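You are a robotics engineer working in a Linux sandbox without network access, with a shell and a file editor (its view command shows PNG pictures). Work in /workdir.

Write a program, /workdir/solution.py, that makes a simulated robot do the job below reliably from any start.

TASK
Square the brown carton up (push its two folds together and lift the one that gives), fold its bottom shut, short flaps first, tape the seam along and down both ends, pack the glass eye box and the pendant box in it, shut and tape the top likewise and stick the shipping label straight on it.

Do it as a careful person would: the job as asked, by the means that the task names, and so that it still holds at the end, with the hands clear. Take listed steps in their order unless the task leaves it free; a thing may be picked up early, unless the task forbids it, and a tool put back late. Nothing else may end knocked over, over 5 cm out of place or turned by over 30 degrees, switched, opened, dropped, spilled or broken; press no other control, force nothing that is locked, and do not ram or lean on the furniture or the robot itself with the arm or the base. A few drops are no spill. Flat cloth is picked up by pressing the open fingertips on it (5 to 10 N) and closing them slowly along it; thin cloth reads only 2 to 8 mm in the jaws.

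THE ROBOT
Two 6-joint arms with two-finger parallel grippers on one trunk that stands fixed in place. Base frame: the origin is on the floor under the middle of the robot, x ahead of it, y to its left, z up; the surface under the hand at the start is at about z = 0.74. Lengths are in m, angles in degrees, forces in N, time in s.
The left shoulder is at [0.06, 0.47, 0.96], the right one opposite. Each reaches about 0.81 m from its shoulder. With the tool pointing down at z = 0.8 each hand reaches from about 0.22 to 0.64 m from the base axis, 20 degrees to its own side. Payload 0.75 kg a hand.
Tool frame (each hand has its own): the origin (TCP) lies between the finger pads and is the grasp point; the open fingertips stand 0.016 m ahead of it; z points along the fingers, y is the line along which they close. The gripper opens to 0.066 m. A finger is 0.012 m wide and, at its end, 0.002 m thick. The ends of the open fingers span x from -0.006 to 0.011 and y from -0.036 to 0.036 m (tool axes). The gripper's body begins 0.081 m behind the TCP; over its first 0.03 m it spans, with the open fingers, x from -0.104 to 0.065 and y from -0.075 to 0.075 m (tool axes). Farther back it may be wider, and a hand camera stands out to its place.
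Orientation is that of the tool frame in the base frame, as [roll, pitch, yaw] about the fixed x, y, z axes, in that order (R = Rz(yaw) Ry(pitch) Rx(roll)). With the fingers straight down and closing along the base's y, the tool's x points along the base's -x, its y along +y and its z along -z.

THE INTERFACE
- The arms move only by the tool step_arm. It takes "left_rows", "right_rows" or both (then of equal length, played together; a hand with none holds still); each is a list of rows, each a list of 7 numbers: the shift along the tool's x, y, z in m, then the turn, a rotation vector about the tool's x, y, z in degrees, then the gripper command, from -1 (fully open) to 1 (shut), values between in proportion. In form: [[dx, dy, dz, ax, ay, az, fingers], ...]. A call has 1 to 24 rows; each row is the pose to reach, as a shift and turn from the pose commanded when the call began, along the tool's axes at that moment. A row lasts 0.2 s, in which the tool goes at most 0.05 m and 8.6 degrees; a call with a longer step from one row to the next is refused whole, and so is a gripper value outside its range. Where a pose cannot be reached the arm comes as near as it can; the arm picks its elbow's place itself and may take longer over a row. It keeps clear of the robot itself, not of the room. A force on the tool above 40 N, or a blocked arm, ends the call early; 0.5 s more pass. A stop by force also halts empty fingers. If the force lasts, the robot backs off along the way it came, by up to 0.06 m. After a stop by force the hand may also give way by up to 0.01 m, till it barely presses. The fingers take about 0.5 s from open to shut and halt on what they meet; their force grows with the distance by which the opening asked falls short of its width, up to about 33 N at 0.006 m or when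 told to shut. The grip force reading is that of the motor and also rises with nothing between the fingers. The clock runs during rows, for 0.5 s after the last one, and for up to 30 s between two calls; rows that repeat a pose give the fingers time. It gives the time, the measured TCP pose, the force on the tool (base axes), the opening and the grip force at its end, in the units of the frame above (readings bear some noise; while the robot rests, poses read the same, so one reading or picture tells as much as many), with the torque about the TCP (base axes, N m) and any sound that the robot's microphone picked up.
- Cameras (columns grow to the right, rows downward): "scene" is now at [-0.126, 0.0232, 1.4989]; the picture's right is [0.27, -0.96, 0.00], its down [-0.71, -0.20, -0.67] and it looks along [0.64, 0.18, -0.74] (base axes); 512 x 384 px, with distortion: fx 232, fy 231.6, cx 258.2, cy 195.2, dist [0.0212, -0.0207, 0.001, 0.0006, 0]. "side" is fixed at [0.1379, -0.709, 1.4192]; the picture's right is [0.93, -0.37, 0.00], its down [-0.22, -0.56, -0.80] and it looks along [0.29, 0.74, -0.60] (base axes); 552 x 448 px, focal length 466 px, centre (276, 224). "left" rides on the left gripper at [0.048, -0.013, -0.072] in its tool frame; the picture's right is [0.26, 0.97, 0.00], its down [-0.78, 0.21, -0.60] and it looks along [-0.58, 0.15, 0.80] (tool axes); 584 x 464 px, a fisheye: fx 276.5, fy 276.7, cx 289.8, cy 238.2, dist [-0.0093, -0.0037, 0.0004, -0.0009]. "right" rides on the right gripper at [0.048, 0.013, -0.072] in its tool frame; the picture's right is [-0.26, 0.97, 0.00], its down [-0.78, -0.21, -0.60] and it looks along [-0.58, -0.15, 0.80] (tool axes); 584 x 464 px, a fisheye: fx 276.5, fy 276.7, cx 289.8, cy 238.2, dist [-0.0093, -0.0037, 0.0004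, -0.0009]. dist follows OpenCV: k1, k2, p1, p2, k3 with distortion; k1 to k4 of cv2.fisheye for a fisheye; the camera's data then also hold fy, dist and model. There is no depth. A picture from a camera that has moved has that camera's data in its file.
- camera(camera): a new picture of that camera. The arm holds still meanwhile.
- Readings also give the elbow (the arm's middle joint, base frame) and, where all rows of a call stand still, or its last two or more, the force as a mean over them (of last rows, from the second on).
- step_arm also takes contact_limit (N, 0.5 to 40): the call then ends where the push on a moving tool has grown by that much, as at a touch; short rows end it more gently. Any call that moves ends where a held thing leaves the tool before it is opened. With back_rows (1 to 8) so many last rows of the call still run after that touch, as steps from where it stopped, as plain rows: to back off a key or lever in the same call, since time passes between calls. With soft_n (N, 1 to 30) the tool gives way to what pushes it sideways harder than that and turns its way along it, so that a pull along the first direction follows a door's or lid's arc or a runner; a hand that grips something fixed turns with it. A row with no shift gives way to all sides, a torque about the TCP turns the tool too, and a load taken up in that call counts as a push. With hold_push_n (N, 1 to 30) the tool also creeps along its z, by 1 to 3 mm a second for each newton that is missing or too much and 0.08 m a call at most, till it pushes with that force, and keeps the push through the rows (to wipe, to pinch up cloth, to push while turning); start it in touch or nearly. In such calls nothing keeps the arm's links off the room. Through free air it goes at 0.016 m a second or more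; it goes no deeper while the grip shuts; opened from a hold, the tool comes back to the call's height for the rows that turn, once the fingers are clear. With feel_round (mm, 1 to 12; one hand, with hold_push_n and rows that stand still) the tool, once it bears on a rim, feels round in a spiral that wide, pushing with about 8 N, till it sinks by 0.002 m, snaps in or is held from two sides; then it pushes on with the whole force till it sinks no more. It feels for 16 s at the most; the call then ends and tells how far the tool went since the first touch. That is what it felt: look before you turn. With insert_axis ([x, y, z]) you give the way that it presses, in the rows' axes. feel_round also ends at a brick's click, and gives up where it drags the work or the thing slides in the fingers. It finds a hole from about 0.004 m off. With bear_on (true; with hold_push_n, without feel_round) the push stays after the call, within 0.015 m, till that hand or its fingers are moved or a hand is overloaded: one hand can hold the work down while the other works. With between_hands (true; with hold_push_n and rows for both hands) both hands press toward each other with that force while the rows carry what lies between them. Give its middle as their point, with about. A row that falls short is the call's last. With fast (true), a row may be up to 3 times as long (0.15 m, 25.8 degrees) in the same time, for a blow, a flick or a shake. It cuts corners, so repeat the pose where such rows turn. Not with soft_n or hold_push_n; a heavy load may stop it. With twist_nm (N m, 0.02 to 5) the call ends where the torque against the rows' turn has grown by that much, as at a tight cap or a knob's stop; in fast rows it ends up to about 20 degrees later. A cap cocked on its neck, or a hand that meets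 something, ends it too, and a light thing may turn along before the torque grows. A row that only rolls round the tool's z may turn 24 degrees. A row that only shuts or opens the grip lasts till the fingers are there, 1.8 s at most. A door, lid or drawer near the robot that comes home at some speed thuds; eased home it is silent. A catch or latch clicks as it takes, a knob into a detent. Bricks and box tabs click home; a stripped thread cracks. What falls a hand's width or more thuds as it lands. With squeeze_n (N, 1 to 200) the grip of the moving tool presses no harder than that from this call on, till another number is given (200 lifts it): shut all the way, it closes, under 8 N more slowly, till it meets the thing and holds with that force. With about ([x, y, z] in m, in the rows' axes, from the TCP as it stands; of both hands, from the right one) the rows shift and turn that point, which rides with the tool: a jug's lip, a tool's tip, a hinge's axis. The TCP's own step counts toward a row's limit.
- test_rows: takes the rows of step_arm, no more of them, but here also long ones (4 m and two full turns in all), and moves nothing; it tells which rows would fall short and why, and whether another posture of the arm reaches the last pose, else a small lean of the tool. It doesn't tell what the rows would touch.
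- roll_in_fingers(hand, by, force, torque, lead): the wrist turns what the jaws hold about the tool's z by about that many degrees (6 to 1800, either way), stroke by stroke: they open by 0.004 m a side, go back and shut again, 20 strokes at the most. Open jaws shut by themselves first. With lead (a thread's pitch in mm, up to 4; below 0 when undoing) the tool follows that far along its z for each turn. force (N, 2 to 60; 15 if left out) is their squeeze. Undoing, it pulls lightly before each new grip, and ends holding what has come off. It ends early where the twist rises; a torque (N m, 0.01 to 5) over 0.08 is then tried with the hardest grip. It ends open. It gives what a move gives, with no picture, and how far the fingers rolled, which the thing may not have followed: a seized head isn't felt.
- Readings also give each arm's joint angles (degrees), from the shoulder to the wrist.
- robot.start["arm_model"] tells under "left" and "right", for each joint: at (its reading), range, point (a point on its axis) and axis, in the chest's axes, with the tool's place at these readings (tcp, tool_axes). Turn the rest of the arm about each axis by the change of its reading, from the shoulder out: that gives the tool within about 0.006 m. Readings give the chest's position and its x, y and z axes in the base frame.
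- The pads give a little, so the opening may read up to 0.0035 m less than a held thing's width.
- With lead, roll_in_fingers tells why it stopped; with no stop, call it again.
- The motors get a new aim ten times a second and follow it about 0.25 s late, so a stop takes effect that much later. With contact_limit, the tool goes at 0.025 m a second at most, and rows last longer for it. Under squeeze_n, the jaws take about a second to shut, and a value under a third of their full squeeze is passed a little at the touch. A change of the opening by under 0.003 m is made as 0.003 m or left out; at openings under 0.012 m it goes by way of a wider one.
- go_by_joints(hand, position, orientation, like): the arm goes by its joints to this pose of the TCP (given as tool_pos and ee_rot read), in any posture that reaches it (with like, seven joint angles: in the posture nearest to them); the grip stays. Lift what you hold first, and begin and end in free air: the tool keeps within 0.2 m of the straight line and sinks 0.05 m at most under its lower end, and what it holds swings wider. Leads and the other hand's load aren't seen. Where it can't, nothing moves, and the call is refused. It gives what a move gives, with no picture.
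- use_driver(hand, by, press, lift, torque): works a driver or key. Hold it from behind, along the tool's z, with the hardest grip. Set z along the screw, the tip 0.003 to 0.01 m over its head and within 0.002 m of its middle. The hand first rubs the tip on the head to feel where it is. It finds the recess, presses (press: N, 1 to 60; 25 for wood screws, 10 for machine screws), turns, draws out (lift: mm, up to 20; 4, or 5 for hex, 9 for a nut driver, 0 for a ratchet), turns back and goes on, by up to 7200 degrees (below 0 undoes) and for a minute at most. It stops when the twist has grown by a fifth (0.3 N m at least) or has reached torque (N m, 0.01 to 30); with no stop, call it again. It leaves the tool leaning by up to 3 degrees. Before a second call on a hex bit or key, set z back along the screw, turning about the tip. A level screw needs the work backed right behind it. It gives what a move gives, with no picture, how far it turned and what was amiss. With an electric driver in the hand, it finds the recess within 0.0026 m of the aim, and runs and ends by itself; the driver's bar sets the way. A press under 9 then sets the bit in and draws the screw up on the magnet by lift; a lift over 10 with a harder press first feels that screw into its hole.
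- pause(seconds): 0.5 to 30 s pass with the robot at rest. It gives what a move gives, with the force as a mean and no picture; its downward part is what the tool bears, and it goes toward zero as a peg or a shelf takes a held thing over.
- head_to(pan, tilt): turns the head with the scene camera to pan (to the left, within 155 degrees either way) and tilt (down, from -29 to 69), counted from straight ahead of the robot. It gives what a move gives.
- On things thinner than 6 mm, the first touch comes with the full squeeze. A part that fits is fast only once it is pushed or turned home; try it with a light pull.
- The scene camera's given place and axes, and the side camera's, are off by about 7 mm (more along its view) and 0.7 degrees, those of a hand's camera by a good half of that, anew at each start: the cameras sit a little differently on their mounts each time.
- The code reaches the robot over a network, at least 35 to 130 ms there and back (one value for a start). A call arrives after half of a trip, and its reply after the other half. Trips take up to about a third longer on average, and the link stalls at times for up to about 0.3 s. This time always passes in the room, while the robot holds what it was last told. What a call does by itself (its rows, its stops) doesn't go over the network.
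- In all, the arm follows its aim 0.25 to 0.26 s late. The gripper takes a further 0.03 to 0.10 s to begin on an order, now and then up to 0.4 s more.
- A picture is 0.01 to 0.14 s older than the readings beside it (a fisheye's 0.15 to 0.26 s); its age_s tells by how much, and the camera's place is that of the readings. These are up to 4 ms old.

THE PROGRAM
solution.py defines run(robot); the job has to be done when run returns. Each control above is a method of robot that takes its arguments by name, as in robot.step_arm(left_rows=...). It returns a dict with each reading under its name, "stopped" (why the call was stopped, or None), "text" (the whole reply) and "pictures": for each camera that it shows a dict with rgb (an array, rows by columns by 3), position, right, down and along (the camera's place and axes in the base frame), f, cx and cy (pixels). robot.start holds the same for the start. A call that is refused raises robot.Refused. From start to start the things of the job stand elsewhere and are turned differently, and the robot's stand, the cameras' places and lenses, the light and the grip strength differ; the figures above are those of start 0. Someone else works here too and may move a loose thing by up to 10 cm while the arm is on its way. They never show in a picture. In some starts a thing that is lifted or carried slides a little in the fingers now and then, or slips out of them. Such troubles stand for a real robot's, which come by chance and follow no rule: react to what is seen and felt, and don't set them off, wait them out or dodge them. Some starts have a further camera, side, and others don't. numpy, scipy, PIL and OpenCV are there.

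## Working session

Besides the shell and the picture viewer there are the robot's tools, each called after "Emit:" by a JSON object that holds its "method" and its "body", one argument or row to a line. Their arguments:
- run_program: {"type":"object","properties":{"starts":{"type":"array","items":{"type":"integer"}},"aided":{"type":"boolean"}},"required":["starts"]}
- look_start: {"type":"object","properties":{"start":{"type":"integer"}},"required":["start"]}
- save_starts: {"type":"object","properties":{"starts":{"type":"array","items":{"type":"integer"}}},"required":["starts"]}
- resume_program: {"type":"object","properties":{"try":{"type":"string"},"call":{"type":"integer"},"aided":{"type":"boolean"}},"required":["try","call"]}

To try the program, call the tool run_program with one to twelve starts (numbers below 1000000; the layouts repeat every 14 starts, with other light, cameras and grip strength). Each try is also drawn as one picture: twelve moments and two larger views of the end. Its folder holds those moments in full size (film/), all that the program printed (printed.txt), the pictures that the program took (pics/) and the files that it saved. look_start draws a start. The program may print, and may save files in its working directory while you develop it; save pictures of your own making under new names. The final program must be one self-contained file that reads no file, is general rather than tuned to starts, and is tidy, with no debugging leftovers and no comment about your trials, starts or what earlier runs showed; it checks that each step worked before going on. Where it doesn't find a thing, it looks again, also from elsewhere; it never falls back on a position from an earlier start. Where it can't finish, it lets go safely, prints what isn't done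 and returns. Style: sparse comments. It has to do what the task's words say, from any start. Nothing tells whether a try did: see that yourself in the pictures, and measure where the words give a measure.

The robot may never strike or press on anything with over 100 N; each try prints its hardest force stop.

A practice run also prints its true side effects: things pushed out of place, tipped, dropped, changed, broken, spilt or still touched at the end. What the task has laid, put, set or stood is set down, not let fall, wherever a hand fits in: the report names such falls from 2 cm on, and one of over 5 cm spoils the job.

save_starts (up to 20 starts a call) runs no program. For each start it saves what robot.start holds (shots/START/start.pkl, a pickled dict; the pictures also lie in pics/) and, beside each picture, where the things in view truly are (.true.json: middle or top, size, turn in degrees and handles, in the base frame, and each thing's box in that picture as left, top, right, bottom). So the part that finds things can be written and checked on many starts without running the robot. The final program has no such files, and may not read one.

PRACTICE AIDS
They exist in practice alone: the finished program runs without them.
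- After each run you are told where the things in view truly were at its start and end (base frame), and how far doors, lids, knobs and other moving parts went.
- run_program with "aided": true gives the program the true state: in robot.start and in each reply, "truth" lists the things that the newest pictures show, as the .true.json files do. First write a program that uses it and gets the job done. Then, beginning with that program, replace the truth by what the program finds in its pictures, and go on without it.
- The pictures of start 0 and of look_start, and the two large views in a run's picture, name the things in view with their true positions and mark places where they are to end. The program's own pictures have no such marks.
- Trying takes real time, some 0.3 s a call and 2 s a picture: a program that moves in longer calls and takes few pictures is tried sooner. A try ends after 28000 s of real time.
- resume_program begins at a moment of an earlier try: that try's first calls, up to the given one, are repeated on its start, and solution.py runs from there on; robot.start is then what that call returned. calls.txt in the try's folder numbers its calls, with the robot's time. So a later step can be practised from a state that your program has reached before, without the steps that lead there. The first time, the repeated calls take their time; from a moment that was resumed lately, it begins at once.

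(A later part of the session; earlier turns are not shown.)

View /workdir/tmp/m1.png

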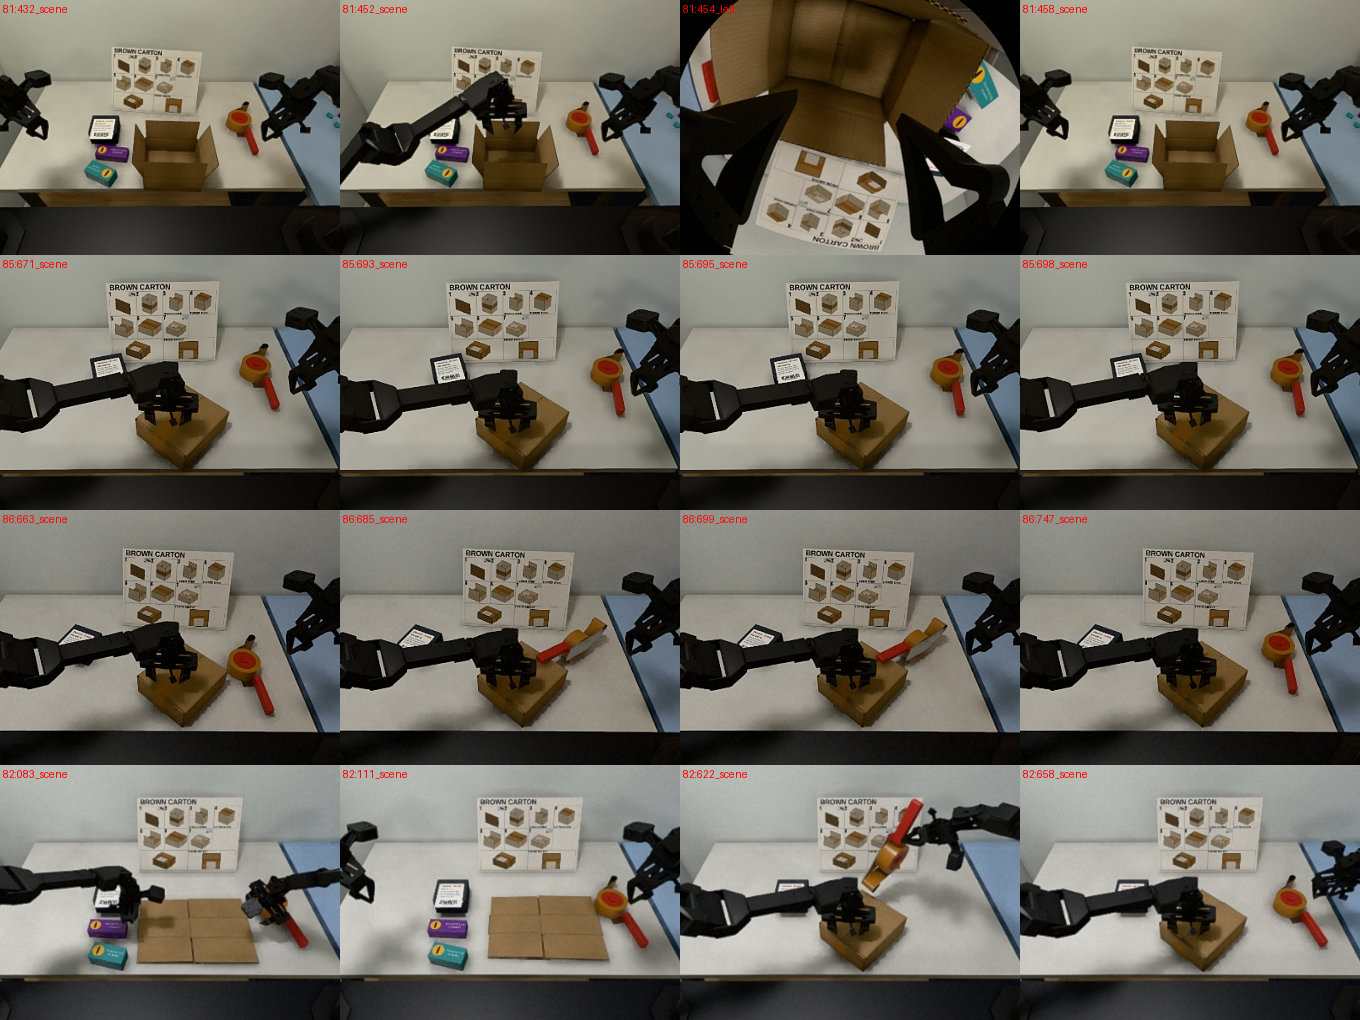

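View /workdir/tmp/m2.png

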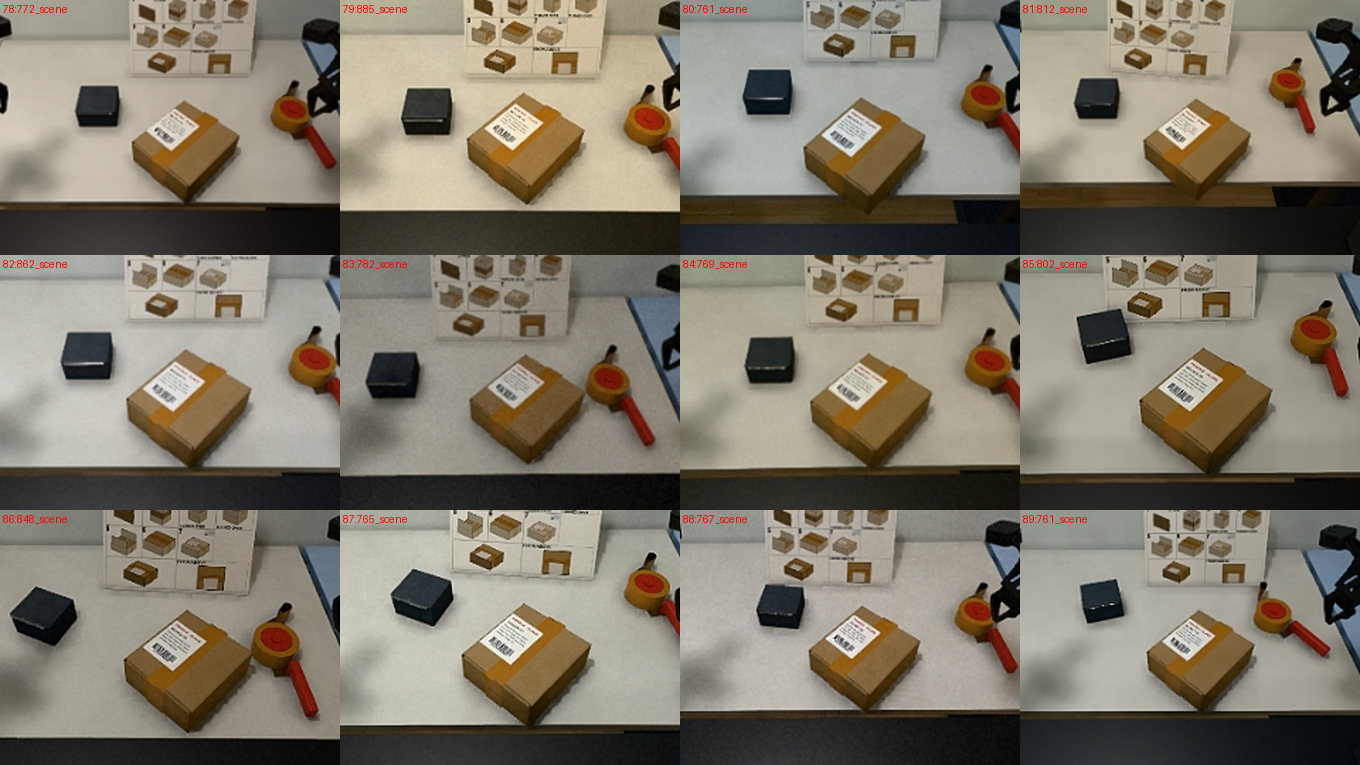

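```bash
cd /workdir; python3 -m py_compile solution.py && echo compiles; python3 -m pyflakes solution.py 2>&1 | head; grep -n "^import\|^from" solution.py; echo '--- files/truth/debug'; grep -n -i "open(\|pickle\|truth\|imwrite\|\.save(\|debug\|todo\|trial\|start [0-9]" solution.py; echo '--- prints'; grep -n "print(" solution.py; echo '--- comments'; grep -c "#" solution.py; grep -n "#" solution.py | cut -c1-150; echo '--- tape msg'; grep -n -B14 -A10 "did not take on the end wall" solution.py | cut -c1-150; tail -25 solution.py
```

```text
compiles
python3.13: No module named pyflakes
2:from contextlib import suppress
3:from copy import copy
4:from dataclasses import dataclass, field, replace
5:from itertools import cycle, product
7:import cv2
8:import numpy as np
9:from scipy import ndimage
10:from scipy.optimize import least_squares
11:from scipy.spatial.transform import Rotation
--- files/truth/debug
1547:            todo = az - carton.az
1548:            facing = wrap(carton.az + 45, 90, -79 - 4 * np.sign(todo))
1549:            return facing - carton.az, np.clip(facing + todo, -128, -30) - facing
1557:            todo = az - carton.az
1558:            way = [carton, *carton.way_to(spot, carton.az + (angle if abs(todo - angle) > 6 else todo + 1.5 * np.sign(todo)))]
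--- prints
955:                print(f'{trouble}; trying again')
2093:            print(f'Stopped: {trouble}. Not done:', ', '.join(dict.fromkeys(name for name, _ in steps[index:])))
2095:    print('The carton is packed, taped and labelled.')
--- comments
25
23:# ---------------------------------------------------------------- geometry
85:# ---------------------------------------------------------------- the arms
147:# Rail, motor, the two cameras and the wrist, in tool millimetres.
165:        self.cal = np.zeros(15)  # joint offsets, camera turn, camera shift and shoulder shift, in degrees and mm
393:# ---------------------------------------------------------------- the things
398:FLAPS = 'LRFK'  # the short flaps at -u and +u, the long ones at -v and +v
586:# On either side and either edge: roll, rise, height, and whether a camera may see the steel plate.
588:# Once lifted, the gun swings in the jaws till its handle rests on the hand.
608:# ---------------------------------------------------------------- pictures
610:# Ranges of hue, saturation and value once the table is white.
726:        floor = self.place[0] + rays[..., 0] * (TABLE - self.place[2]) / rays[..., 2] < TABLE_FRONT  # it may be as brown as the card
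909:# ---------------------------------------------------------------- the job
957:    # ------------------------------------------------------------ looking
1072:    # ------------------------------------------------------------ keeping clear
1176:    # ------------------------------------------------------------ squaring up and turning over
1222:            if self.carton.centre[0] < 0.34:  # out from under the robot's deck
1374:    # ------------------------------------------------------------ folding
1413:        # Half shut, the right flap backs the carton against the push on the left one.
1422:        # The right hand spreads its fingers over both flaps.
1476:        # The right hand spreads its fingers over the seam, and the left one takes its place.
1485:    # ------------------------------------------------------------ turning the shut carton
1578:    # ------------------------------------------------------------ taping
1832:        twists = cycle((0.003, -0.002, 0.009))  # how far the taps may turn the roller off the seam
1851:    # ------------------------------------------------------------ packing
1982:    # ------------------------------------------------------------ labelling
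--- tape msg
1784-
1785-    def roll_on_top(self, to, unloaded):
1786-        """Rolls along the seam, bearing down harder if the arm has given way too little for the tape to stick."""
1787-        u, w, dip = self.corner
1788-        w -= 1.3 * np.clip(ROLLER_PRESS - (self.rig.right.rise() - unloaded), 0, 0.005)
1789-        return self.roll((u - 0.003, w, dip), (to, w, dip))
1790-
1791-    def lay_tape(self, twist):
1792-        """Lays a strip from halfway down the right end wall to past the middle of the seam; it rips as it is laid."""
1793-        rig, (lowest, *heights) = self.rig, DABS
1794-        self.roll((ON_WALL + 0.012, lowest - 0.006, WALL_DIP), (ON_WALL + 0.005, lowest, WALL_DIP), step=0.012)
1795-        self.weigh_gun()
1796-        heard, wall = self.dab(lowest, ON_WALL - 0.009), self.roller_reached()
1797-        if 'rip' not in heard + ''.join(self.dab(w, wall) for w in heights):
1798:            raise Trouble('the tape did not take on the end wall')
1799-        self.sag[TOP_DIP] = self.sag[TOP_DIP] + twist * self.carton.R[:, 1]
1800-        clear, landing, above = wall + 0.013, self.roller_reached() - 0.02, ON_TOP + 0.012
1801-        heard = self.roll((clear, self.corner[1], WALL_DIP), (clear, above, 50), (landing, above, 70))
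1802-        unloaded = rig.right.rise()
1803-        heard += self.roll((landing, ON_TOP - 0.014, TOP_DIP))
1804-        heard += self.roll_on_top(0.025, unloaded)
1805-        if self.roller_reached() > 0.042 or 'rip' not in heard:
1806-            raise Trouble('the tape did not come over the rim')
1807-        rig.shift('left', self.carton.R @ [-0.01, 0, 0.03])
1808-        rig.shift('left', self.carton.R @ [-0.12, 0, 0.06])
                    (f'folding the {end} shut', self.fold_long_flaps),
                    *((f'taping the {end}', step) for step in (self.to_tape_spot, self.tape_half, self.half_turn, self.tape_half))]

        return [('squaring the carton up', lambda: self.persist(self.survey, lambda: None)),
                ('squaring the carton up', self.erect),
                *shut_and_tape('bottom'),
                ('packing the boxes', self.turn_over),
                ('packing the boxes', lambda: self.pack('glass eye box', 0.04, 16)),
                ('packing the boxes', lambda: self.pack('pendant box', -0.03, 0)),
                *shut_and_tape('top'),
                ('sticking the label on', self.take_label),
                ('sticking the label on', self.stick_label)]


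def run(robot):
    job = Job(robot)
    steps = job.steps()
    for index, (_, step) in enumerate(steps):
        try:
            step()
        except Exception as trouble:
            job.let_go()
            print(f'Stopped: {trouble}. Not done:', ', '.join(dict.fromkeys(name for name, _ in steps[index:])))
            return
    print('The carton is packed, taped and labelled.')
```

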